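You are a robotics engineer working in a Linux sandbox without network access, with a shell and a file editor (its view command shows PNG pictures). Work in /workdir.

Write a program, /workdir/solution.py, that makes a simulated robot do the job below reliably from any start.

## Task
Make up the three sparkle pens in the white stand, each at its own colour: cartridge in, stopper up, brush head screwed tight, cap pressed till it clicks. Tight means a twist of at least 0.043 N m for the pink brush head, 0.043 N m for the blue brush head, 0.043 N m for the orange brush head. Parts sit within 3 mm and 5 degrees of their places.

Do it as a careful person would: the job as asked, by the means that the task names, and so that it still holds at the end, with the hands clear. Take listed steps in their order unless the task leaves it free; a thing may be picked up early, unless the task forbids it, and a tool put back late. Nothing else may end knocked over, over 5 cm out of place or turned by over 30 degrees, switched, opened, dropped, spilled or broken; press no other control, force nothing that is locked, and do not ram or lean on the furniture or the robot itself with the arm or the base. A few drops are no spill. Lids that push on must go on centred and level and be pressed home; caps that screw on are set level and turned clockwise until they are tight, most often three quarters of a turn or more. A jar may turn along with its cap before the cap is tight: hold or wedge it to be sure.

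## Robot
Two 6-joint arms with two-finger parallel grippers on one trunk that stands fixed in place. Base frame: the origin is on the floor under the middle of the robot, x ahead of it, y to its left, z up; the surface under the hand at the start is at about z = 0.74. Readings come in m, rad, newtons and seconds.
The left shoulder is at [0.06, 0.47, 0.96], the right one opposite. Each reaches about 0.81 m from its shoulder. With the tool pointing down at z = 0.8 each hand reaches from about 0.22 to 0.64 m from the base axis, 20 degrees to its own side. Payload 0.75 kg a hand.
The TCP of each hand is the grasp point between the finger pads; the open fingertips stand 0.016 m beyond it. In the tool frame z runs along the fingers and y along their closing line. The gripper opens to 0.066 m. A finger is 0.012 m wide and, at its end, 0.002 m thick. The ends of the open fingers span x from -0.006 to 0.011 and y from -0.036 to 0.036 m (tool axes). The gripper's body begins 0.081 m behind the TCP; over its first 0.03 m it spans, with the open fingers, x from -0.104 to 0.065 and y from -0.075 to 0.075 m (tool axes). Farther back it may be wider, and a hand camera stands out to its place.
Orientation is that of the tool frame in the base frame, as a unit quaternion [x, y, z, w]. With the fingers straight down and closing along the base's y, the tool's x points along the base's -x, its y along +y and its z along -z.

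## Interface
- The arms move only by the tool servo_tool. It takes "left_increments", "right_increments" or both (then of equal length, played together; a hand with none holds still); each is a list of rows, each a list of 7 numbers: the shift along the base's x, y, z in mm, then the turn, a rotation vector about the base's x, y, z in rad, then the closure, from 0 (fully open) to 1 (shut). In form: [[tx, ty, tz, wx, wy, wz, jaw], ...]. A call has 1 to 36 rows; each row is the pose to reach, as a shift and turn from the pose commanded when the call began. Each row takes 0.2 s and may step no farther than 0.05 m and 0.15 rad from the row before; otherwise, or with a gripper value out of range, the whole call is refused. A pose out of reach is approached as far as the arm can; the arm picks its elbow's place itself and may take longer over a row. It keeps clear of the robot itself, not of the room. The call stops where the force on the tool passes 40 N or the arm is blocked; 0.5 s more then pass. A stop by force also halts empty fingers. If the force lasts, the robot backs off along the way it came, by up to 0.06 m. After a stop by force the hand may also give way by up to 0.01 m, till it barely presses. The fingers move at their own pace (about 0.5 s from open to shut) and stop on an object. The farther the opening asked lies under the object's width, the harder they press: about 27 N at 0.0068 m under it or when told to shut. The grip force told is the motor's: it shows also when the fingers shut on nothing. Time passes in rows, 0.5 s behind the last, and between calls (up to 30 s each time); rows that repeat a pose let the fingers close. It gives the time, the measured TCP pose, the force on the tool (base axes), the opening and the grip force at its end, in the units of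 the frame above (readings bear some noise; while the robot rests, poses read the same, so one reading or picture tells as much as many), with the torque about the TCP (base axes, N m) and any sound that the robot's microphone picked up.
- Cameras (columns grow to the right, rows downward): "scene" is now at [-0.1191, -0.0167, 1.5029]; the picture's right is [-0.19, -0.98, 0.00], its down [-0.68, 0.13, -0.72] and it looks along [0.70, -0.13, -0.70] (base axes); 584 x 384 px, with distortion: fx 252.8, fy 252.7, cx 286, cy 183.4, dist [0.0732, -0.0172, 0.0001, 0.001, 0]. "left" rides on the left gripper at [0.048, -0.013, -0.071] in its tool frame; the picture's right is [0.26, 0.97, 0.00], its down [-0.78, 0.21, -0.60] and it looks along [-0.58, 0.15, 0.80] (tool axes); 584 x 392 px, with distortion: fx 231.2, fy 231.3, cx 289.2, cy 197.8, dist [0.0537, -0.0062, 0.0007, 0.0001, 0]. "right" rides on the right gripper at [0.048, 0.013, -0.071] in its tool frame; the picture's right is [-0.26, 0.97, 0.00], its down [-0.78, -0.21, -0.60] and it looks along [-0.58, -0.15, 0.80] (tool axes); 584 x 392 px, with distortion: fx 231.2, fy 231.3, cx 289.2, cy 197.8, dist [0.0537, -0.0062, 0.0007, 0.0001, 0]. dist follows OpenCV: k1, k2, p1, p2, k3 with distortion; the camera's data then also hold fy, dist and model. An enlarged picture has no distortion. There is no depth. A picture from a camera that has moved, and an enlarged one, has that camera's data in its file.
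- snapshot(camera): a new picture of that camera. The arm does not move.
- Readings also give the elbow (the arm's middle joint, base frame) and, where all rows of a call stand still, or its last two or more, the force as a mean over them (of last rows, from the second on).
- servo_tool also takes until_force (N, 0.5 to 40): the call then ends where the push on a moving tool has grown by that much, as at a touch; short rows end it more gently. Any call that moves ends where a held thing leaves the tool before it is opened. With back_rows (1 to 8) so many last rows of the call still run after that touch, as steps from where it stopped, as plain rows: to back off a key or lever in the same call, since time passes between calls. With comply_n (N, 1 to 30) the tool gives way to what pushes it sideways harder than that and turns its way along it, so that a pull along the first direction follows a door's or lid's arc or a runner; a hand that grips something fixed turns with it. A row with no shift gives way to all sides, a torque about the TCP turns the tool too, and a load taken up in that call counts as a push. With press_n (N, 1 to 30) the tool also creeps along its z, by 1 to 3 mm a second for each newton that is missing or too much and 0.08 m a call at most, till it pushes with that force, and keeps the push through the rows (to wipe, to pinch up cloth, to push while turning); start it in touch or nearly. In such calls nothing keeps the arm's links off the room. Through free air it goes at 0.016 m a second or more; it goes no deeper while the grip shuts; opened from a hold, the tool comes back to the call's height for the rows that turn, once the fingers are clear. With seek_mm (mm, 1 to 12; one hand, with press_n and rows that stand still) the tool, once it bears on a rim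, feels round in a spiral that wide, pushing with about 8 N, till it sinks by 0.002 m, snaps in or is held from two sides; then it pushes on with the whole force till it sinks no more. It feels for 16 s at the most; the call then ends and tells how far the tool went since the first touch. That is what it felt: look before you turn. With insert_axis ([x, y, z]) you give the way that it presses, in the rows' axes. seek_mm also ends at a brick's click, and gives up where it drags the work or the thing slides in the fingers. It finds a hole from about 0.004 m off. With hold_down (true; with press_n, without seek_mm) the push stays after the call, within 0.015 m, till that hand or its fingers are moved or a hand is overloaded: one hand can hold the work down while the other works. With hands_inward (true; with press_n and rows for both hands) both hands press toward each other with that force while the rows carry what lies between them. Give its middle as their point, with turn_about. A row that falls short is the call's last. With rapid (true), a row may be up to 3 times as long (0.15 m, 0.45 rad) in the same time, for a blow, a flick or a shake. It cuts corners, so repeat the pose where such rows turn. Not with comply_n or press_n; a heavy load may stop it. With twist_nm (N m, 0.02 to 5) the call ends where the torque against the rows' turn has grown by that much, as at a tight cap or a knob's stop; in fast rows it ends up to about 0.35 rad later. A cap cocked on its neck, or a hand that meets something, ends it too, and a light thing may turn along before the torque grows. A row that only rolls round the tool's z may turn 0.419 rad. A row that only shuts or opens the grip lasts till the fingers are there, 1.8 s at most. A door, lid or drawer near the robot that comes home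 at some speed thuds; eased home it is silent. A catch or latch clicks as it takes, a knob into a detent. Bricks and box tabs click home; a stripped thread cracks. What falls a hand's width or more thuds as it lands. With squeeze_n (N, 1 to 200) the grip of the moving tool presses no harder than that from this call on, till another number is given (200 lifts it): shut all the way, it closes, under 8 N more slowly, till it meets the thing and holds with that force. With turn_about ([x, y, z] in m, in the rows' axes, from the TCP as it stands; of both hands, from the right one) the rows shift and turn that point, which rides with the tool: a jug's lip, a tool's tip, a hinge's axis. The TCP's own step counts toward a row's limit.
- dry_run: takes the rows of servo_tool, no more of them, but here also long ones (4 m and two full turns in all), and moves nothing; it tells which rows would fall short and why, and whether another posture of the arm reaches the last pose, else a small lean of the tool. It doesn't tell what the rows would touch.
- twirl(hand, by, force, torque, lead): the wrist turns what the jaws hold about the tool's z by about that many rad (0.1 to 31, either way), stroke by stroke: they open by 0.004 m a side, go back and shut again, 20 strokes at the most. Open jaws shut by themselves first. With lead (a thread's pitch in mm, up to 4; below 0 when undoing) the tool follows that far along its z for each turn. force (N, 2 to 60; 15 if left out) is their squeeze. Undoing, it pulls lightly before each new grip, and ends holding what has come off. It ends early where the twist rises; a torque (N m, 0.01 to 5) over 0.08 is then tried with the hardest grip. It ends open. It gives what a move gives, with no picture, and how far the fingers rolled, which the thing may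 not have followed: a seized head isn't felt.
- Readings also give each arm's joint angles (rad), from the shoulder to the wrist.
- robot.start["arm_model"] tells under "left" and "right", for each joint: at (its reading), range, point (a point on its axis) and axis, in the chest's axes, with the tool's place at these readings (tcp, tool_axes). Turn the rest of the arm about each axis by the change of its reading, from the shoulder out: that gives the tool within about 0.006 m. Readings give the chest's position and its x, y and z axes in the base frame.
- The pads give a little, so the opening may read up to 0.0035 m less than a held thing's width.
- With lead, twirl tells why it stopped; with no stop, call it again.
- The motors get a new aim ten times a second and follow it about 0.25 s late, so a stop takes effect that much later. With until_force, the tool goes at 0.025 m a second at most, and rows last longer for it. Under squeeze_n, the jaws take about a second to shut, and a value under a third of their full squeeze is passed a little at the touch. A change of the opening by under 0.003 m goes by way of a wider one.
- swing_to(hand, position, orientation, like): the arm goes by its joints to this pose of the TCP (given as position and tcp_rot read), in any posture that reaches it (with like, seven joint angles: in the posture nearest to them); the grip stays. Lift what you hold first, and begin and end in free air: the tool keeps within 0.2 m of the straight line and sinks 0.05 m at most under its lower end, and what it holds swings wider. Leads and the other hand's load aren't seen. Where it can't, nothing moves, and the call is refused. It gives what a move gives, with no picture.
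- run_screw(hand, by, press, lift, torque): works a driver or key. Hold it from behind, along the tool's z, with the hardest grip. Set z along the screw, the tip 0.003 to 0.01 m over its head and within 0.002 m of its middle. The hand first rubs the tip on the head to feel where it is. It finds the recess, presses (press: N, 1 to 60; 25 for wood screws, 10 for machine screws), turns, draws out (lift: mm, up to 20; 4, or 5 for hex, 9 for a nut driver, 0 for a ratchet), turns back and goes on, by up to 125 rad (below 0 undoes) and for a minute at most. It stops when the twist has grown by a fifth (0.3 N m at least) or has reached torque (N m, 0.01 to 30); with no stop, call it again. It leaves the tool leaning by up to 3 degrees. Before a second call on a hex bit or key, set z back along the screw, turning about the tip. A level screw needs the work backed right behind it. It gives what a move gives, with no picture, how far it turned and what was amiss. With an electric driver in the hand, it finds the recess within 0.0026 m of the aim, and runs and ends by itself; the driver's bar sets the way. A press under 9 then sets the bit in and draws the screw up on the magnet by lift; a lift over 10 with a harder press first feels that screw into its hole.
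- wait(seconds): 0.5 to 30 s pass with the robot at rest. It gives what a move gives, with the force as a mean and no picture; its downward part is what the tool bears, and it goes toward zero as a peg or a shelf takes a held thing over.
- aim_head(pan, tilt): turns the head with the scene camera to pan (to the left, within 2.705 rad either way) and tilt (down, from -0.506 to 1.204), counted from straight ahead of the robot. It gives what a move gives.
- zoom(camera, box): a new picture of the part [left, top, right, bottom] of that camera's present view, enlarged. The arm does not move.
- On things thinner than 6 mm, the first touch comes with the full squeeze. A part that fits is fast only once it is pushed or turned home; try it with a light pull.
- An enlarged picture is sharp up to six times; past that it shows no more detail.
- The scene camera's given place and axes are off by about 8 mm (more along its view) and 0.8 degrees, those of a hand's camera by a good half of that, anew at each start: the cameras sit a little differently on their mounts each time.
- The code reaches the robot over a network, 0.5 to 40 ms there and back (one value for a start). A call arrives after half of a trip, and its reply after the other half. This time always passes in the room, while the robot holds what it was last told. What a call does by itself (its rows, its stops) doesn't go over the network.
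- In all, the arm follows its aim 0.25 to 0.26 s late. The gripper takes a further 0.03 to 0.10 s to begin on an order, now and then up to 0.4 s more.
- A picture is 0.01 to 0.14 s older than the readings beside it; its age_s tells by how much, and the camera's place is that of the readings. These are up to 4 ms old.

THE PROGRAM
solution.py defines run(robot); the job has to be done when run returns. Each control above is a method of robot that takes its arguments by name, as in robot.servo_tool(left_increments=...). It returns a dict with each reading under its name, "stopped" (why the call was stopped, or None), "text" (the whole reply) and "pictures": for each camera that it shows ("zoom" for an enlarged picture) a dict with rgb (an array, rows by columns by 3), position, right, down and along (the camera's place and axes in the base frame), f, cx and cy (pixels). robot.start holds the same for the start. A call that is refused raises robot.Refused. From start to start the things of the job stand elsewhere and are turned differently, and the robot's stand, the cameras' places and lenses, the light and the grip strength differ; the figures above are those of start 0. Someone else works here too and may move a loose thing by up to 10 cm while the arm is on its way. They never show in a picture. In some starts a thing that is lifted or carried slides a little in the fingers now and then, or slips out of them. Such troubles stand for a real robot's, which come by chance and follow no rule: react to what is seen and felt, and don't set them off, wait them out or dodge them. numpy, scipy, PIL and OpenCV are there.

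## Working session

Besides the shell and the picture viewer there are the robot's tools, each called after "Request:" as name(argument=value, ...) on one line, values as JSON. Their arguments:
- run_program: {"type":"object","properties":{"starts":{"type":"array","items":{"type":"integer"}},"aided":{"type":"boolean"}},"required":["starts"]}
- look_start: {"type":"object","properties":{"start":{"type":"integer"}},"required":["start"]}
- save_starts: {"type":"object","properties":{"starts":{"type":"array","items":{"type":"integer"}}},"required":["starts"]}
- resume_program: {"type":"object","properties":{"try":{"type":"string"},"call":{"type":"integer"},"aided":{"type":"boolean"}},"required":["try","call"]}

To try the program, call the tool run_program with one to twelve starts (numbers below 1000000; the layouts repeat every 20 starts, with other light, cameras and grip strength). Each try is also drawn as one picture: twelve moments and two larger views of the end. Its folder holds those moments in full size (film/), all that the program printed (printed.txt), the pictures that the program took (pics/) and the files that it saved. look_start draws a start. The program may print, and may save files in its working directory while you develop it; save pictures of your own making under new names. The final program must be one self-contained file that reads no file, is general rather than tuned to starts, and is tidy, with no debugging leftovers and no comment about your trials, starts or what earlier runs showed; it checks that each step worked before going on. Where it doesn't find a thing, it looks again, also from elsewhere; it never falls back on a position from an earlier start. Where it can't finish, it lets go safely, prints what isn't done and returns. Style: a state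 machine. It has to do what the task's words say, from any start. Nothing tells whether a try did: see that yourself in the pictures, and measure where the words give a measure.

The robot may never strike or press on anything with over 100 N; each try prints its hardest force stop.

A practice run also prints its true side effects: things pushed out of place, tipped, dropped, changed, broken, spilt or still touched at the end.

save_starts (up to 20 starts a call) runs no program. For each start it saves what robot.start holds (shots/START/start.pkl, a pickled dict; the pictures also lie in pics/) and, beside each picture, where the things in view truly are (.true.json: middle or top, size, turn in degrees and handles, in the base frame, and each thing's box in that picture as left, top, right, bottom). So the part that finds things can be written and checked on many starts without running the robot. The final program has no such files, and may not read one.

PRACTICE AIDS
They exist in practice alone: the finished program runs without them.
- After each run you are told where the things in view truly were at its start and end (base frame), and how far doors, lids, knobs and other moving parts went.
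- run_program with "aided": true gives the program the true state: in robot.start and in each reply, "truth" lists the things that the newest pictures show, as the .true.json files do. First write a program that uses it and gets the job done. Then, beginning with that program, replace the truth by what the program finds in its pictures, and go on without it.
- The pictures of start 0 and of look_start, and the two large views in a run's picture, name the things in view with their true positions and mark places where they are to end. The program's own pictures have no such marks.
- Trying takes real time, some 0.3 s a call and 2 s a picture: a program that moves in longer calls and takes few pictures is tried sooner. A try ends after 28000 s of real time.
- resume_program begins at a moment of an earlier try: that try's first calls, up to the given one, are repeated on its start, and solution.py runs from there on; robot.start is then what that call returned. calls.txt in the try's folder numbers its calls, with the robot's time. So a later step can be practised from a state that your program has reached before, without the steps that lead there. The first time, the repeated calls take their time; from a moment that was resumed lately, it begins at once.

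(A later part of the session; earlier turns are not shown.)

```bash
cd /workdir; cat src/e_job.py
```

```text
# ---------------------------------------------------------------- the job

class Handling(NamedTuple):
    """How a kind of part is gripped and put in. The last four are heights of its foot."""
    height: float           # of the grip above the part's foot
    high: float             # of a grip with the fingertips, for tight spots
    point: np.ndarray       # where the grip lies in the tool's frame
    opening: float
    squeeze: float
    play: float             # how far astray it may come to its place
    entry: float            # where it can first touch there
    caught: float           # where it is surely in
    release: float          # where it is let go
    seat: float             # where it rests then


def handling(height, high, point, opening, squeeze, play, *levels):
    return Handling(height * MM, high * MM, np.array(point) * MM, opening * MM, squeeze, play * MM,
                    *(BOARD_Z + np.array(levels) * MM))


HANDLING = {
    "barrel": handling(66, 78, (4.5, 0, 5), 34, 25, 0.65, 30, 24, 8, 6),
    "cartridge": handling(77.5, 80, (5, 0, 9), 24, 14, 0.9, 99, 86, 37, 20.5),
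    "head": handling(14, 29.5, (5, 0, 9), 34, 18, 0.9, 102.5, 97.5, 92, 93),
    "cap": handling(26, 34, (5, 0, 7), 32, 27, 1.5, 136, 118, 111, 108),
}
FINGERTIP = np.array([7.5, 0, 13]) * MM
HOVER = 25 * MM                     # a held part is measured this far above its place
THREAD, PITCH = 900, 2 * MM         # degrees from the thread's start to its end; its advance in a turn
OVERTURN = THREAD + 540             # by this turn the fingers have long been slipping on a tight head
TIGHT_TORQUE = 0.043
SCREW_OPENING = 40 * MM
ACROSS_FLATS = 17.4 * MM            # a wider grip on a barrel is on its corners, where it may roll
ATTEMPTS = 8


class Grip(NamedTuple):
    tool: np.ndarray
    point: np.ndarray       # where the part's axis is gripped, in the tool's frame
    opening: float
    radius: float           # of the part there


class Plan(NamedTuple):
    merit: float
    arm: Arm
    grip: Grip
    goal: np.ndarray        # the part's pose where it is let go
    aside: bool             # the goal is only a better place to take it from


def standoff(tool):
    """The pose from which the open fingers go round a part, and to which they leave it."""
    return shifted(tool, 25 * MM * UP - 35 * MM * tool[:3, 2])


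def at_height(frame, z):
    return shifted(frame, (z - frame[2, 3]) * UP)


def around(frame, low, high, radius):
    """The corners of a box round a stretch of a part's axis."""
    return apply(frame, list(product((-radius, radius), (-radius, radius), (low, high))))


class Job:
    """The state machine: each state is a method that returns the next state."""

    def __init__(self, robot):
        self.robot = robot
        self.arms = [Arm(robot, "left"), Arm(robot, "right")]
        self.board = self.stand = self.scene_fix = None
        self.sockets, self.loose, self.mounted = {}, {}, {}
        self.fixtures = np.zeros((0, 4))
        self.steps, self.done, self.failures = [], set(), Counter()
        self.part = self.plan = self.taken_from = None
        self.examined = self.misses = self.turned = 0
        self.felt_home = False
        self.dice = np.random.default_rng(0)

    def run(self):
        state, mishaps = self.clear_view, 0
        while state and mishaps < 80:
            try:
                state = state()
            except (Trouble, self.robot.Refused) as trouble:
                print(f"{' '.join(self.part or ['setting up'])}: {trouble}")
                self.failures[self.part] += 1
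                state, mishaps = self.recover, mishaps + 1
        missing = [f"{colour} {kind}" for colour, kind in product(TINTS, SHAPES) if (colour, kind) not in self.done]
        print("Not done: " + ", ".join(missing) if missing else "All three pens are made up.")

    # what is known of the room

    @property
    def shape(self):
        return SHAPES[self.part[1]]

    @property
    def handling(self):
        return HANDLING[self.part[1]]

    def whim(self):
        """A little chance in each choice once something has gone wrong, so that it is not done the same way again."""
        return self.dice.uniform(0, 2 * min(self.failures[self.part] + self.misses // 2, 3))

    def other(self, arm):
        return self.arms[arm is self.arms[0]]

    def surroundings(self, hands=(), ignore=(), hand_balls=HAND_BALLS):
        """The fixtures, the stand, the parts but for those to ignore, and hands at the given poses."""
        top = apply(self.stand, lattice(STAND_HALF - 2 * MM, 8 * MM)).reshape(-1, 3) - 3 * MM * UP
        balls = [self.fixtures, np.c_[top, np.full(len(top), 3 * MM)]]
        balls += [SHAPES[part[1]].balls(frame) for part, frame in {**self.loose, **self.mounted}.items()
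                  if part not in ignore]
        balls += [np.c_[apply(tool, hand_balls[:, :3]), hand_balls[:, 3]] for tool in hands]
        return Surroundings(self.board, np.concatenate(balls))

    def due(self, part):
        """Whether the part that comes before this one in its pen is in place."""
        before = dict(zip(list(SHAPES)[1:], SHAPES)).get(part[1])
        return before is None or (part[0], before) in self.done

    def foreseen(self):
        """The job as it will be when all three pens stand with their heads on."""
        later = copy(self)
        later.mounted = {(colour, kind): at_height(upright(apply(self.stand, socket)), HANDLING[kind].seat)
                         for colour, socket in self.sockets.items() for kind in ("barrel", "head")}
        return later

    def pen(self):
        return [part for part in self.mounted if part[0] == self.part[0]]

    def place(self):
        """The point over which the present part goes in."""
        colour, kind = self.part
        if kind == "barrel":
            return apply(self.stand, self.sockets[colour])
        if kind == "cap":
            return apply(self.mounted[colour, "head"], 25 * MM * UP)
        return apply(self.mounted[colour, "barrel"], SHAPES["barrel"].length * UP)

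    def spot(self, view, colour, kinds, centre, reach):
        """The loose parts of one colour in a picture; its label and its other known parts are passed over."""
        label = np.array(list(product((-30, -11), (-19, 19), (2, -20)))) * MM + self.sockets[colour]
        known = [apply(self.stand, label)]
        known += [around(frame, 0, SHAPES[part[1]].length + 2 * MM, SHAPES[part[1]].radius + 1 * MM)
                  for part, frame in {**self.loose, **self.mounted}.items() if part[0] == colour and part[1] not in kinds]
        return find_parts(view, self.board, colour, kinds, known, centre, reach)

    def refine(self, views, frame, spin=0.15):
        """The present part's pose, from pictures that show it at rest near frame."""
        lying, barrel = is_lying(frame), self.part[1] == "barrel"
        rise = 1.5 if lying or frame[2, 3] > BOARD_Z + 2 * MM else 0.2
        spread = doubt(np.array([2.5, 2.5, rise]) * MM, 0.03 if lying else 0.012, spin if lying or barrel else 1e-4)
        return fit_outline(views, self.shape.shown(self.part[0], frame), frame, spread)

    def view_of(self, arm, frame, margin):
        return arm.look(self.board, around(frame, -margin, self.shape.length + margin, self.shape.radius + margin))

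    # moving about

    def go(self, arm, target):
        if np.abs(gap(target, arm.tool)).max() > 0.012:
            arm.travel(self.surroundings([self.other(arm).tool]).route(arm, target))

    def parked(self, arm):
        return tool_pose(np.array([0.30, arm.sign * 0.56, 1.08]), arm.sign * 10, 0)

    def park(self, *arms):
        for arm in sorted(arms, key=lambda arm: -arm.sign * arm.tool[1, 3]):
            self.go(arm, self.parked(arm))

    def reach_round(self, arm, grasp, point):
        """From the stand-off, bring the open fingers round a part."""
        above = at_height(grasp, arm.tool[2, 3] - 15 * MM)
        arm.travel([above])
        arm.settle(above, point, within=1.5 * MM, height=4 * MM, tries=6)
        free = arm.lower(grasp, point, step=7 * MM)
        if arm.miss(grasp, point)[2] < -5 * MM:
            raise Trouble("the fingers met something")
        if free:
            arm.settle(grasp, point, within=1.4 * MM, height=2 * MM, angle=0.03, tries=5)

    def let_go(self, arm):
        arm.carried = None
        arm.set_jaws(self.handling.opening)
        arm.travel([shifted(arm.tool, 20 * MM * UP), standoff(arm.tool)], pace=12 * MM)

    def watch(self, worker, tools, point):
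        """Bring the other hand's camera to where it sees the point from across the worker's."""
        arm, ignore = self.other(worker), self.pen() + [self.part]
        room, sight = self.surroundings(tools), self.surroundings(tools[:1], ignore, HAND_BALLS[2:])
        along = heading_of(point - apply(tools[0], worker.mount[:3, 3]))
        options = []
        for heading, elevation, distance in product(range(-180, 180, 15), (30, 42), (0.19, 0.23, 0.28, 0.34)):
            tool, across = camera_on(arm, point, heading, elevation, distance), abs(np.sin(np.radians(heading - along)))
            if across > 0.4 and sight.in_sight(apply(tool, arm.mount[:3, 3]), point):
                merit = room.merit(arm, [tool], OPENING, enough=50 * MM)
                stays = np.abs(gap(tool, arm.tool)).max() < 0.06
                merit += 12 * across - 30 * distance + elevation / 12 + 3 * stays + self.whim()
                options.append((merit, tool, stays))
        best = best_of(options)
        if best is None:
            self.park(arm)
            return [worker]
        if not best[2]:
            self.go(arm, best[1])
        if arm.jaw:
            arm.set_jaws(OPENING)
        return [worker, arm]

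    # planning

    def grips(self, frame, makeshift):
        """The grips with level jaws on the present part. A makeshift one only serves to move it out of a tight spot."""
        how, lying = self.handling, is_lying(frame)
        holds = [(how.height, how.point, how.opening, self.shape.radius)]
        if makeshift:
            for height in np.linspace(7 * MM, how.height, 4 if self.shape.long else 2) if lying else [how.high]:
                radius = self.shape.radius_at(height - 4 * MM * (not lying))
                holds.append((height, how.point if lying else FINGERTIP, 2 * radius + 10 * MM, radius))
        for height, point, opening, radius in holds:
            if lying:
                ways = product(heading_of(frame[:3, 2]) + np.array([0, 180]), range(-40, 51, 5))
            else:
                step = 60 if self.part[1] == "barrel" else 15
                ways = product(heading_of(frame[:3, 0]) + np.arange(0, 360, step), range(15, 51, 5))
            for heading, tilt in ways:
                if lying:
                    lean = np.radians(abs(tilt))
                    depth = (0.72 * self.shape.radius - 5 * MM * np.sin(lean)) / np.cos(lean)
                    point = np.array([how.point[0], 0, max(how.point[2], 17 * MM - depth)])
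                yield Grip(tool_pose(apply(frame, height * UP), heading, tilt, point), point, opening, radius)

    def picks(self, frame, makeshift=False):
        """(merit, arm, grip) for every way to pick the present part up, the best first."""
        room, options = self.surroundings(ignore=[self.part]), []
        for arm, grip in product(self.arms, list(self.grips(frame, makeshift))):
            tools = [grip.tool, standoff(grip.tool), shifted(grip.tool, 35 * MM * UP)]
            merit = room.merit(arm, tools, grip.opening) - 2 * (grip.opening < self.handling.opening)
            options.append((merit + self.whim(), arm, grip))
        return sorted((option for option in options if np.isfinite(option[0])), key=lambda option: -option[0])

    def shut_in(self, part):
        """Whether the pens, once they stand, will keep the hands from a small part that can be taken now."""
        frame, now = self.loose[part], copy(self)
        if SHAPES[part[1]].long or self.failures[part] > 3 or np.linalg.norm((frame - self.stand)[:3, 3]) > 0.16:
            return False
        now.part = part
        present, later = [max((pick[0] for pick in job.picks(frame, True)), default=-np.inf)
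                          for job in (now, now.foreseen())]
        return later < min(5, present - 2)

    def goals(self, room, arm, held):
        """(merit, pose) for every way round in which the arm can put the part in, held so."""
        how = self.handling
        for spin in heading_of(self.stand[:3, 0]) + np.arange(0, 360, 60 if self.part[1] == "barrel" else 15):
            goal = at_height(upright(self.place(), spin), how.release)
            last = goal @ inverse(held)
            tools = [last, standoff(last), at_height(goal, how.entry + HOVER + 8 * MM) @ inverse(held)]
            yield room.merit(arm, tools, how.opening) + self.whim(), goal

    def plan_direct(self, frame):
        """The best way to take the present part from frame to its place in one grip."""
        room, plans, tried = self.surroundings(ignore=self.pen() + [self.part]), [], set()
        for merit, arm, grip in self.picks(frame):
            held = inverse(grip.tool) @ frame
            lean = np.degrees(np.arctan2(-held[0, 2], -held[2, 2]))
            if (arm.side, round(lean / 5)) not in tried and abs(lean) < 96:
                tried.add((arm.side, round(lean / 5)))
                plans += [Plan(merit + onward - abs(lean - 28) / 12, arm, grip, goal, False)
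                          for onward, goal in self.goals(room, arm, held)]
        return best_of(plans)

    def free_poses(self, arm, frame, held):
        """Poses on open board at which the arm can put the part down as it lay, the best first."""
        room, middle = self.surroundings(ignore=[self.part]), apply(frame, self.shape.middle)
        places = apply(self.board, lattice(BOARD_HALF - 50 * MM, 30 * MM)).reshape(-1, 3)
        space = np.minimum(cdist(places[:, :2], room.balls[:, :2]).min(1), places[:, 0] - DECK_EDGE - 40 * MM)
        liking = np.minimum(space, 70 * MM) - 0.1 * np.linalg.norm(places - [0.36, arm.sign * 0.12, BOARD_Z], axis=1)
        rise = self.shape.radius if is_lying(frame) else self.shape.middle[2]
        options = []
        for place, spin in product(places[np.argsort(-liking)[:8]], np.radians(range(0, 360, 30))):
            goal = shifted(turned_about(frame, UP * spin, middle), place + rise * UP - middle)
            tool = goal @ inverse(held)
            tools = [tool, standoff(tool), shifted(tool, HOVER * UP)]
            options.append((room.merit(arm, tools, self.handling.opening) + self.whim(), goal))
        return sorted((option for option in options if np.isfinite(option[0])), key=lambda option: -option[0])

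    def plan_aside(self, frame):
        """A way to move the present part to where it can be taken from in one grip."""
        picks = sorted(self.picks(frame, True), key=lambda pick: -pick[0] - 6 * abs(pick[2].tool[2, 2]))
< truncated lines 297-455 >
..., heading + side, elevation, distance) for side in sides]
            clear = sum(sight.in_sight(apply(tool, arm.mount[:3, 3]), middle + 8 * MM * UP) for tool in tools)
            merit = room.merit(arm, tools, OPENING, enough=30 * MM)
            options.append((merit + 4 * clear - 40 * distance + self.whim(), arm, tools))
        best = best_of(options)
        if best is None:
            return self.choose_grasp
        _, arm, tools = best
        self.park(self.other(arm))
        arm.set_jaws(OPENING)
        views = []
        for tool in tools:
            self.go(arm, tool)
            views.append(self.view_of(arm, frame, 18 * MM))
        guesses = [frame] + [guess for view in views for guess in self.spot(view, colour, [kind], middle, 0.06).values()]
        if kind == "barrel":
            guesses = [guess @ upright(np.zeros(3), spin) for guess in guesses for spin in (0, 20, 40)]
        fit = max((self.refine(views, guess) for guess in guesses), key=lambda fit: fit.support)
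        if fit.share < 0.35:
            raise Trouble("it is not where it was seen")
        self.loose[self.part] = frame = fit.frame
        if kind == "cap" and is_lying(frame):
            top_is_near = frame[:3, 2] @ (views[0].eye + views[1].eye - 2 * middle) > 0
            if not end_on or abs(frame[:3, 2] @ unit((views[0].eye + views[1].eye - 2 * middle) * [1, 1, 0])) < 0.8:
                return self.examine
            if end_is_closed(views, apply(frame, self.shape.length * top_is_near * UP), frame[:3, 2]) != top_is_near:
                self.loose[self.part] = turned_about(frame, np.pi * UP, apply(frame, self.shape.middle))
        return self.choose_grasp

    # states: bringing it to its place

    def choose_grasp(self):
        frame = self.loose[self.part]
        self.plan = self.due(self.part) and self.plan_direct(frame) or self.plan_aside(frame)
        if self.plan is None:
            raise Trouble("neither hand can take it")
        return self.approach

    def approach(self):
        """Stand off the part, and see that it is still there."""
        arm, grip, frame = self.plan.arm, self.plan.grip, self.loose[self.part]
        self.park(self.other(arm))
        arm.set_jaws(grip.opening, squeeze_n=self.handling.squeeze)
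        self.go(arm, standoff(grip.tool))
        fit = self.refine([self.view_of(arm, frame, 12 * MM)], frame, spin=0.02)
        point = apply(grip.tool, grip.point)
        shift = apply(fit.frame @ inverse(frame), point) - point
        if fit.share < 0.38 or np.linalg.norm(shift) > 6 * MM:
            return self.examine
        self.plan = self.plan._replace(grip=grip._replace(tool=shifted(grip.tool, shift)))
        self.loose[self.part] = shifted(frame, shift)
        return self.pick

    def pick(self):
        arm, grip, frame = self.plan.arm, self.plan.grip, self.loose[self.part]
        self.reach_round(arm, grip.tool, grip.point)
        arm.set_jaws(0)
        if not 1.3 * grip.radius < arm.width < 2 * grip.radius + 2 * MM:
            raise Trouble("the fingers did not close on it")
        if self.part[1] == "barrel" and arm.width > ACROSS_FLATS and not is_lying(frame) and self.examined < 3:
            self.let_go(arm)
            self.loose[self.part], self.examined = frame @ upright(np.zeros(3), 30), self.examined + 1
            return self.choose_grasp
        self.taken_from, self.turned, self.felt_home = self.loose.pop(self.part), 0, False
        arm.carried = Carried(self.shape, inverse(grip.tool) @ frame)
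        foot = arm.carried.held[:3, 3]
        for _ in range(4):
            arm.nudge(np.r_[arm.miss(grip.tool, foot)[:2], 9 * MM], foot)
        return self.put_aside if self.plan.aside else self.align

    def put_aside(self):
        arm, point = self.plan.arm, self.plan.grip.point
        tool = self.plan.goal @ inverse(arm.carried.held)
        self.go(arm, shifted(tool, HOVER * UP))
        arm.settle(shifted(tool, 18 * MM * UP), point, within=2 * MM, height=4 * MM, tries=4)
        arm.lower(shifted(tool, -1 * MM * UP), point, give=5 * MM, steer=0.6)
        self.loose[self.part], self.examined = self.plan.goal, 0
        self.let_go(arm)
        return self.examine if self.due(self.part) and not self.failures[self.part] else self.survey

    def holding_at(self, z):
        """The tool's pose that holds the part plumb over its place, with its foot at that height."""
        heading = heading_of(self.plan.goal[:3, 0])
        if self.part[1] == "barrel":
            heading -= (heading - heading_of(self.stand[:3, 0]) + 30) % 60 - 30
        return at_height(upright(self.place(), heading), z) @ inverse(self.plan.arm.carried.held)

    def measure_place(self, views):
        colour, kind = self.part
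        slack = np.array([2, 2, 0.2]) * MM
        if kind == "barrel":
            empty = [("dim", SOCKET + socket) for other, socket in self.sockets.items() if (other, kind) not in self.mounted]
            fit = fit_outline(views, empty, self.stand, doubt(slack, 1e-4, 0.02))
        else:
            base = (colour, "head" if kind == "cap" else "barrel")
            frame = self.mounted[base]
            fit = fit_outline(views, SHAPES[base[1]].painted(colour, STAND_Z - frame[2, 3]), frame, doubt(slack, 0.012))
        if fit.share < 0.33:
            raise Trouble("its place is not to be made out")
        if kind == "barrel":
            self.stand = fit.frame
        else:
            self.mounted[base] = fit.frame

    def measure_hold(self, arm, views):
        """Find how the part sits in the fingers: it may have slid along their pads and swung between them."""
        frame, (x, y, z), none = arm.tool @ arm.carried.held, arm.tool[:3, :3].T, np.zeros(3)
        spin = 0.12 if self.part[1] == "barrel" else 1e-4
        for wider in (1, 2.5):
            spread = np.c_[np.r_[x * 3 * MM * wider, none], np.r_[z * 3 * MM * wider, none], np.r_[y * 1 * MM, none],
                           np.r_[none, y * 0.05 * wider], np.r_[none, np.cross(y, UP) * 0.015], np.r_[none, UP * spin]]
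            fit = fit_outline(views, self.shape.painted(self.part[0]), frame, spread, self.handling.height * UP)
            if fit.share > 0.4:
                arm.carried = Carried(self.shape, inverse(arm.tool) @ fit.frame)
                return np.linalg.norm(fit.frame[:3, 3] - frame[:3, 3])
        raise Trouble("it is not to be made out in the fingers")

    def align(self):
        """Hold the part over its place, and measure both with two cameras."""
        arm, how = self.plan.arm, self.handling
        for _ in range(3):
            hover, last = self.holding_at(how.entry + HOVER), self.holding_at(how.release)
            if not np.isfinite(self.surroundings(ignore=self.pen()).merit(arm, [hover, last], how.opening)):
                raise Trouble("it sits in the fingers so that it can't be put in")
            self.go(arm, shifted(hover, 6 * MM * UP))
            entry = np.r_[self.place()[:2], how.entry]
            cameras = self.watch(arm, [hover, last, standoff(last)], entry + 10 * MM * UP)
            arm.settle(hover, arm.carried.held[:3, 3], within=1.5 * MM, height=3 * MM, tries=6)
            top = HOVER + min(self.shape.length, 60 * MM)
            views = [camera.look(self.board, around(upright(entry), -52 * MM, top, 14 * MM)) for camera in cameras]
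            self.measure_place(views)
            if self.measure_hold(arm, views) < 4 * MM:
                break
        return self.insert

    def insert(self):
        """Come down plumb over the place. Where the part is astray just above the rim, rise and come down again."""
        arm, how, kind = self.plan.arm, self.handling, self.part[1]
        foot, gate = arm.carried.held[:3, 3], self.holding_at(how.entry + 1.5 * MM)
        for patience in np.linspace(1, 2, 7):
            arm.lower(gate, foot, give=12 * MM)
            if np.linalg.norm(arm.miss(gate, foot)[:2]) < patience * how.play:
                break
            arm.nudge(22 * MM * UP, foot)
        arm.lower(self.holding_at(how.caught - 4.5 * MM), foot, step=3.5 * MM, steer=0.8)
        if apply(arm.tool, foot)[2] > how.caught:
            self.misses += 1
            arm.travel([self.holding_at(how.entry + HOVER)], pace=8 * MM)
            if self.misses % 4 == 0:
                raise Trouble("it does not go in")
            return self.align
        self.mounted[self.part] = at_height(arm.tool @ arm.carried.held, how.seat)
        if kind != "head":
            arm.lower(self.holding_at(how.release), foot, step=7 * MM, steer=0.4, give=10 * MM)
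        if kind == "cap":
            return self.press
        self.let_go(arm)
        return self.inspect

    def press(self):
        """Push the cap down, a newton or so at a time, till it clicks."""
        arm, how = self.plan.arm, self.handling
        seated, foot, pushed = self.holding_at(how.seat), arm.carried.held[:3, 3], 0
        while not self.felt_home and pushed < 75 * MM and arm.miss(seated, foot)[2] < 7 * MM:
            before = arm.tool[2, 3]
            reply = arm.send([np.r_[0.5 * arm.miss(seated, foot)[:2], -3 * MM, 0, 0, 0]])
            self.felt_home = any(sound in reply["text"] for sound in ("snap", "click"))
            pushed += 3 * MM - (before - arm.tool[2, 3])
        for _ in range(int(pushed / (4 * MM))):
            if arm.miss(seated, foot)[2] < -1.5 * MM:
                break
            arm.send([np.r_[0.5 * arm.miss(seated, foot)[:2], 4 * MM, 0, 0, 0]])
        self.let_go(arm)
        return self.inspect

    def screw(self):
        """Turn the head stroke by stroke till it holds the fingers back by more than the torque that is asked.

        Fingers that slip for long roll off the collar, so the strokes are short near the thread's end.
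        """
        how = self.handling
        arm, tools = self.plan_strokes(np.r_[self.place()[:2], how.seat + 8.5 * MM])
        self.plan = self.plan._replace(arm=arm)
        self.park(self.other(arm))
        arm.set_jaws(SCREW_OPENING, squeeze_n=how.squeeze)
        self.go(arm, standoff(tools[0]))
        self.reach_round(arm, tools[0], how.point)
        at, twists = 0, []
        while not self.felt_home and self.turned < OVERTURN:
            if at > len(tools) - 3:
                arm.travel(tools[at - 1::-1])
                at = 0
            arm.settle(tools[at], how.point, within=1.5 * MM, height=2 * MM, angle=0.03, tries=5)
            arm.set_jaws(0)
            if abs(arm.width - 17.5 * MM) > 2.5 * MM:
                raise Trouble("the fingers did not close on it")
            stroke = tools[at + 1:][:max(2, int(0.9 * THREAD - self.turned) // 10)]
            at, self.turned = at + len(stroke), self.turned + 10 * len(stroke)
            arm.travel(stroke)
            twists.append(arm.twist())
            self.felt_home = len(twists) > 6 and min(twists[-3:]) - np.median(twists[:-3]) > TIGHT_TORQUE
            arm.set_jaws(SCREW_OPENING)
        self.let_go(arm)
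        return self.inspect

    def measure_seat(self, z):
        """The pose of the part that has been put in, with its foot near that height, as both cameras see it."""
        arm, (colour, kind) = self.plan.arm, self.part
        frame = upright(np.r_[self.place()[:2], z], heading_of(self.mounted[self.part][:3, 0]))
        sunk = max(0, self.handling.entry - z) * self.shape.long
        points = around(frame, sunk - 8 * MM, self.shape.length + 14 * MM, 14 * MM)
        if np.linalg.norm(arm.tool[:3, 3] - points.mean(0)) > 0.2:
            self.watch(self.other(arm), [self.other(arm).tool], points.mean(0))
        views = [camera.look(self.board, points) for camera in self.watch(arm, [arm.tool], points.mean(0))]
        pieces = [piece for piece in self.shape.painted(colour, sunk) if np.ptp(piece[1][:, 2]) > 0]
        for wider in (1, 3):
            spread = doubt(np.array([1.5, 1.5, 3]) * MM * wider, 0.03, 0.03 * (kind == "barrel") + 1e-4)
            fit = fit_outline(views, pieces, frame, spread, (sunk + self.shape.length) / 2 * UP)
            if fit.share > 0.36:
                return fit.frame
        del self.mounted[self.part]
        raise Trouble("it is not in its place")

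    def inspect(self):
        """See whether the part sits where it belongs."""
        how, (colour, kind) = self.handling, self.part
        due = how.seat - PITCH * min(self.turned, THREAD) / 360
        self.mounted[self.part] = frame = self.measure_seat(due)
        sits = frame[2, 3] - due < (2.5 * MM if self.felt_home or self.shape.long else 1.3 * MM)
        if sits and (kind != "head" or self.felt_home or self.turned >= OVERTURN):
            self.done.add(self.part)
            print(f"{colour} {kind}: in place")
            return self.survey
        on_thread = kind == "head" and frame[2, 3] < how.seat + 2 * MM
        if not sits and (self.turned or not on_thread):
            self.failures[self.part] += 1
            self.turned, self.felt_home = max(0, round((how.seat - frame[2, 3]) / PITCH * 360)), False
        if self.failures[self.part] >= ATTEMPTS:
            return self.survey
        if on_thread:
            return self.screw
        self.loose[self.part] = self.mounted.pop(self.part)
        return self.choose_grasp

    # states: when something has gone wrong

    def recover(self):
        """Draw back from the trouble. A part that is still in hand is kept; all else is let go."""
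        if not self.steps:
            return self.clear_view if self.failures[None] < 3 else None
        arm = self.plan.arm if self.plan else None
        if arm and arm.carried and self.part not in self.mounted:
            if self.failures[self.part] < ATTEMPTS + 3:
                if apply(arm.tool, arm.carried.held[:3, 3])[2] < self.handling.entry + 15 * MM:
                    arm.travel([shifted(arm.tool, HOVER * UP)], pace=8 * MM)
                self.park(self.other(arm))
                return self.replan
            arm.carried = None
            arm.lower(at_height(arm.tool, BOARD_Z), self.plan.grip.point, give=5 * MM)
        for arm in self.arms:
            if arm.tool[2, 3] < 0.92 or arm.width < 20 * MM:
                self.let_go(arm)
        return self.survey

    def replan(self):
        """Try the place from another side; where that has not helped, put the part down and take it afresh."""
        arm, failures = self.plan.arm, self.failures[self.part]
        onward = not self.plan.aside and best_of(self.goals(self.surroundings(ignore=self.pen()), arm, arm.carried.held))
        if onward and failures % 3 and failures < ATTEMPTS:
            self.plan = self.plan._replace(goal=onward[1])
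            return self.align
        aside = best_of(self.free_poses(arm, self.taken_from, arm.carried.held))
        if aside is None:
            raise Trouble("there is no room to put it down")
        self.plan = self.plan._replace(goal=aside[1], aside=True)
        return self.put_aside


def run(robot):
    Job(robot).run()
```

```bash
cd /workdir; sed -n 295,458p src/e_job.py
```

```text
        """A way to move the present part to where it can be taken from in one grip."""
        picks = sorted(self.picks(frame, True), key=lambda pick: -pick[0] - 6 * abs(pick[2].tool[2, 2]))
        then = self if self.due(self.part) else self.foreseen()
        for _, arm, grip in picks[:3]:
            plans = []
            for _, goal in self.free_poses(arm, frame, inverse(grip.tool) @ frame)[:24]:
                onward = then.plan_direct(goal)
                if onward:
                    plans.append(Plan(onward.merit, arm, grip, goal, True))
            if plans:
                return best_of(plans)
        return None

    def plan_strokes(self, centre):
        """The arm, and its tool's poses through the longest clear clockwise stroke about the head."""
        how, room, options = self.handling, self.surroundings(ignore=self.pen()), []
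        for arm, tilt in product(self.arms, range(15, 51, 5)):
            tools = [tool_pose(centre, heading, tilt, how.point) for heading in range(180, -180, -10)]
            merits = [room.merit(arm, [tool], SCREW_OPENING) for tool in tools]
            for first, count in product(range(36), range(4, 11)):
                chosen = np.arange(first, first + count) % 36
                merit = min(merits[k] for k in chosen) + 12 * np.log(count - 1) - abs(tilt - 28) / 12
                options.append((merit, arm, [tools[k] for k in chosen]))
        for merit, arm, tools in sorted(options, key=lambda option: -option[0]):
            if np.isfinite(merit + room.merit(arm, [standoff(tools[0]), standoff(tools[-1])], SCREW_OPENING)):
                return arm, tools
        raise Trouble("neither hand can turn it")

    # states: setting up

    def clear_view(self):
        for arm in self.arms:
            arm.set_jaws(OPENING)
            arm.travel([at_height(arm.tool, 1.05), self.parked(arm)])
        return self.find_board

    def find_board(self):
        """Find the board, and by its grid how the scene camera truly points."""
        ahead = np.array([0.42, 0.0, BOARD_Z])
        for pan, tilt in ((0, 0.85), (0.3, 0.85), (-0.3, 0.85), (0, 1.0), (0, 0.7)):
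            self.robot.aim_head(pan=pan, tilt=tilt)
            wide = View(self.robot.snapshot(camera="scene")["pictures"]["scene"])
            wide.balance(upright(ahead))
            board, contrast = find_rectangle(wide, -wide.paint("wood"), ahead, BOARD_HALF, 4 * MM, range(-10, 11))
            view = panorama(self.robot, wide, board)
            fit = fit_grid(view, board, True) if contrast > 0.2 else None
            if fit:
                view.frame = fit[0]
                view.balance(board)
                heading = heading_of(board[:3, 0])
                seen = find_rectangle(view, -view.paint("wood"), board[:3, 3], BOARD_HALF, 4 * MM, [heading])[0]
                cells = np.round(apply(inverse(board), seen[:3, 3]) / GRID) * GRID
                shift = (view.told[:3, 3] - view.eye) * [1, 1, 0]
                self.board = upright(apply(board, cells) + shift, heading)
                self.scene_fix = shifted(view.frame, shift) @ inverse(view.told)
                view.frame = self.scene_fix @ view.told
                if self.take_stock(view):
                    return self.calibrate
        raise Trouble("the board with the stand is not to be seen")

    def take_stock(self, view):
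        """Note where the stand, the fixtures and the loose parts are. False where the stand does not show."""
        centre = self.board[:3, 3]
        stand, contrast = find_rectangle(view, -view.paint("dim"), centre + (STAND_Z - BOARD_Z) * UP, STAND_HALF, 2 * MM,
                                         heading_of(self.board[:3, 0]) + np.arange(-45, 46, 3))
        stand = max((stand, turned_about(stand, np.pi * UP, stand[:3, 3])), key=lambda s: label_colours(view, s).sum())
        labels = label_colours(view, stand)
        if contrast < 0.2 or labels.max(0).min() < 0.4 or len(set(labels.argmax(0))) < 3:
            return False
        if self.stand is None or np.linalg.norm(stand[:3, 3] - self.stand[:3, 3]) > 6 * MM:
            self.mounted = {part: stand @ inverse(self.stand) @ frame for part, frame in self.mounted.items()}
            self.stand, self.sockets = stand, dict(zip(TINTS, SOCKETS[labels.argmax(0)]))
        self.fixtures, self.loose = find_fixtures(view, self.board), {}
        for colour in TINTS:
            kinds = [kind for kind in SHAPES if (colour, kind) not in self.mounted]
            for kind, frame in self.spot(view, colour, kinds, centre, np.inf).items():
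                self.loose[colour, kind] = frame
        return True

    def calibrate(self):
        """Learn from a few views of the grid how each hand truly lies; the labels tell one cell from the next."""
        labels = [(colour, apply(self.stand, socket + LABEL)) for colour, socket in self.sockets.items()]
        cells = lattice([2 * GRID] * 2, GRID).reshape(-1, 3) @ self.board[:3, :3].T
        for arm in self.arms:
            for x, y, z, heading, tilt in ((-120, 100, 170, -40, 5), (-80, 140, 170, -85, 5), (-130, 200, 150, 5, 15),
                                           (-80, 80, 140, -55, 40), (-130, 100, 150, -20, 30)):
                point = self.stand[:3, 3] + np.array([x, arm.sign * y, z]) * MM
                arm.travel([tool_pose(point, arm.sign * heading, tilt)])
                view = arm.glance(self.board)
                fit = fit_grid(view, self.board, True)
                if fit:
                    view.frame = fit[0]
                    shown = [sum(label_shows(view, colour, label - cell) for colour, label in labels) for cell in cells]
                    if max(shown) > 1.4:
                        arm.calibrate(arm.q, shifted(fit[0], cells[np.argmax(shown)]), fit[1])
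            if len(arm.sightings) < 3:
                raise Trouble(f"the {arm.side} hand's camera does not make out the grid")
            self.park(arm)
        for kind in SHAPES:
            source = np.mean([frame[:3, 3] for part, frame in self.loose.items() if part[1] == kind] or [UP], axis=0)
            distance = {colour: np.linalg.norm(apply(self.stand, s) - source) for colour, s in self.sockets.items()}
            self.steps += [(colour, kind) for colour in sorted(TINTS, key=distance.get, reverse=True)]
        return self.survey

    # states: finding a part

    def survey(self):
        """With the hands out of the way, choose the next part and look the board over."""
        self.park(*self.arms)
        left = [part for part in self.steps if part not in self.done and self.due(part) and self.failures[part] < ATTEMPTS]
        if not left:
            return None
        self.part, self.examined, self.misses = left[0], 0, 0
        if self.part in self.mounted:
            return self.inspect
        view = panorama(self.robot, View(self.robot.snapshot(camera="scene")["pictures"]["scene"]), self.board)
        view.frame = self.scene_fix @ view.told
        view.balance(self.board)
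        self.take_stock(view)
        if self.part[1] == "barrel":
            self.part = next(filter(self.shut_in, self.loose), self.part)
        if self.part not in self.loose or self.failures[self.part] % 3 == 2:
            return self.search
        return self.examine if self.part[1] == "barrel" or is_lying(self.loose[self.part]) else self.choose_grasp

    def search(self):
        """Look for the part with the hands' cameras, place by place."""
        colour, kind = self.part
        kinds = [other for other in SHAPES if (colour, other) not in self.mounted]
        last = self.loose.pop(self.part, self.stand if self.taken_from is None else self.taken_from)[:3, 3]
        places = apply(self.board, [(x, y, 0) for x in (-0.08, 0.11) for y in np.linspace(-0.36, 0.36, 6)])
        for place in sorted(places, key=lambda place: np.linalg.norm(place - last)):
            room = self.surroundings()
            best = best_of((room.merit(arm, [tool], OPENING, enough=40 * MM) + 4 * abs(tool[0, 1]), arm, tool)
                           for arm, heading in product(self.arms, range(-180, 180, 20))
                           for tool in [camera_on(arm, place, heading, 55, 0.27)])
            if best:
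                _, arm, tool = best
                self.park(self.other(arm))
                self.go(arm, tool)
                arm.set_jaws(OPENING)
                view = arm.look(self.board, around(upright(place), 0, 0.05, 0.1))
                found = self.spot(view, colour, kinds, place, 0.14)
                if kind in found:
                    self.loose[self.part] = found[kind]
                    return self.examine
        raise Trouble("it is not to be found")

    def examine(self):
        """See from two sides how the part stands or lies, and how it is turned."""
        frame, (colour, kind) = self.loose[self.part], self.part
        self.examined += 1
        if self.examined > 4:
            raise Trouble("it does not stay where it is seen")
        middle, room, options = apply(frame, self.shape.middle), self.surroundings(), []
        end_on = kind == "cap" and is_lying(frame)
        headings = heading_of(frame[:3, 2]) + np.array([0, 180]) if end_on else range(0, 360, 20)
        sight = self.surroundings(ignore=[self.part])
        sides = (-22.5, 22.5) if kind == "barrel" else (-15, 15)       # two widths, 45 degrees apart, tell a hexagon's turn
        for arm, heading, elevation, distance in product(self.arms, headings, (35, 48), (0.17, 0.21, 0.26)):
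            tools = [camera_on(arm, middle, heading + side, elevation, distance) for side in sides]
            clear = sum(sight.in_sight(apply(tool, arm.mount[:3, 3]), middle + 8 * MM * UP) for tool in tools)
            merit = room.merit(arm, tools, OPENING, enough=30 * MM)
            options.append((merit + 4 * clear - 40 * distance + self.whim(), arm, tools))
```

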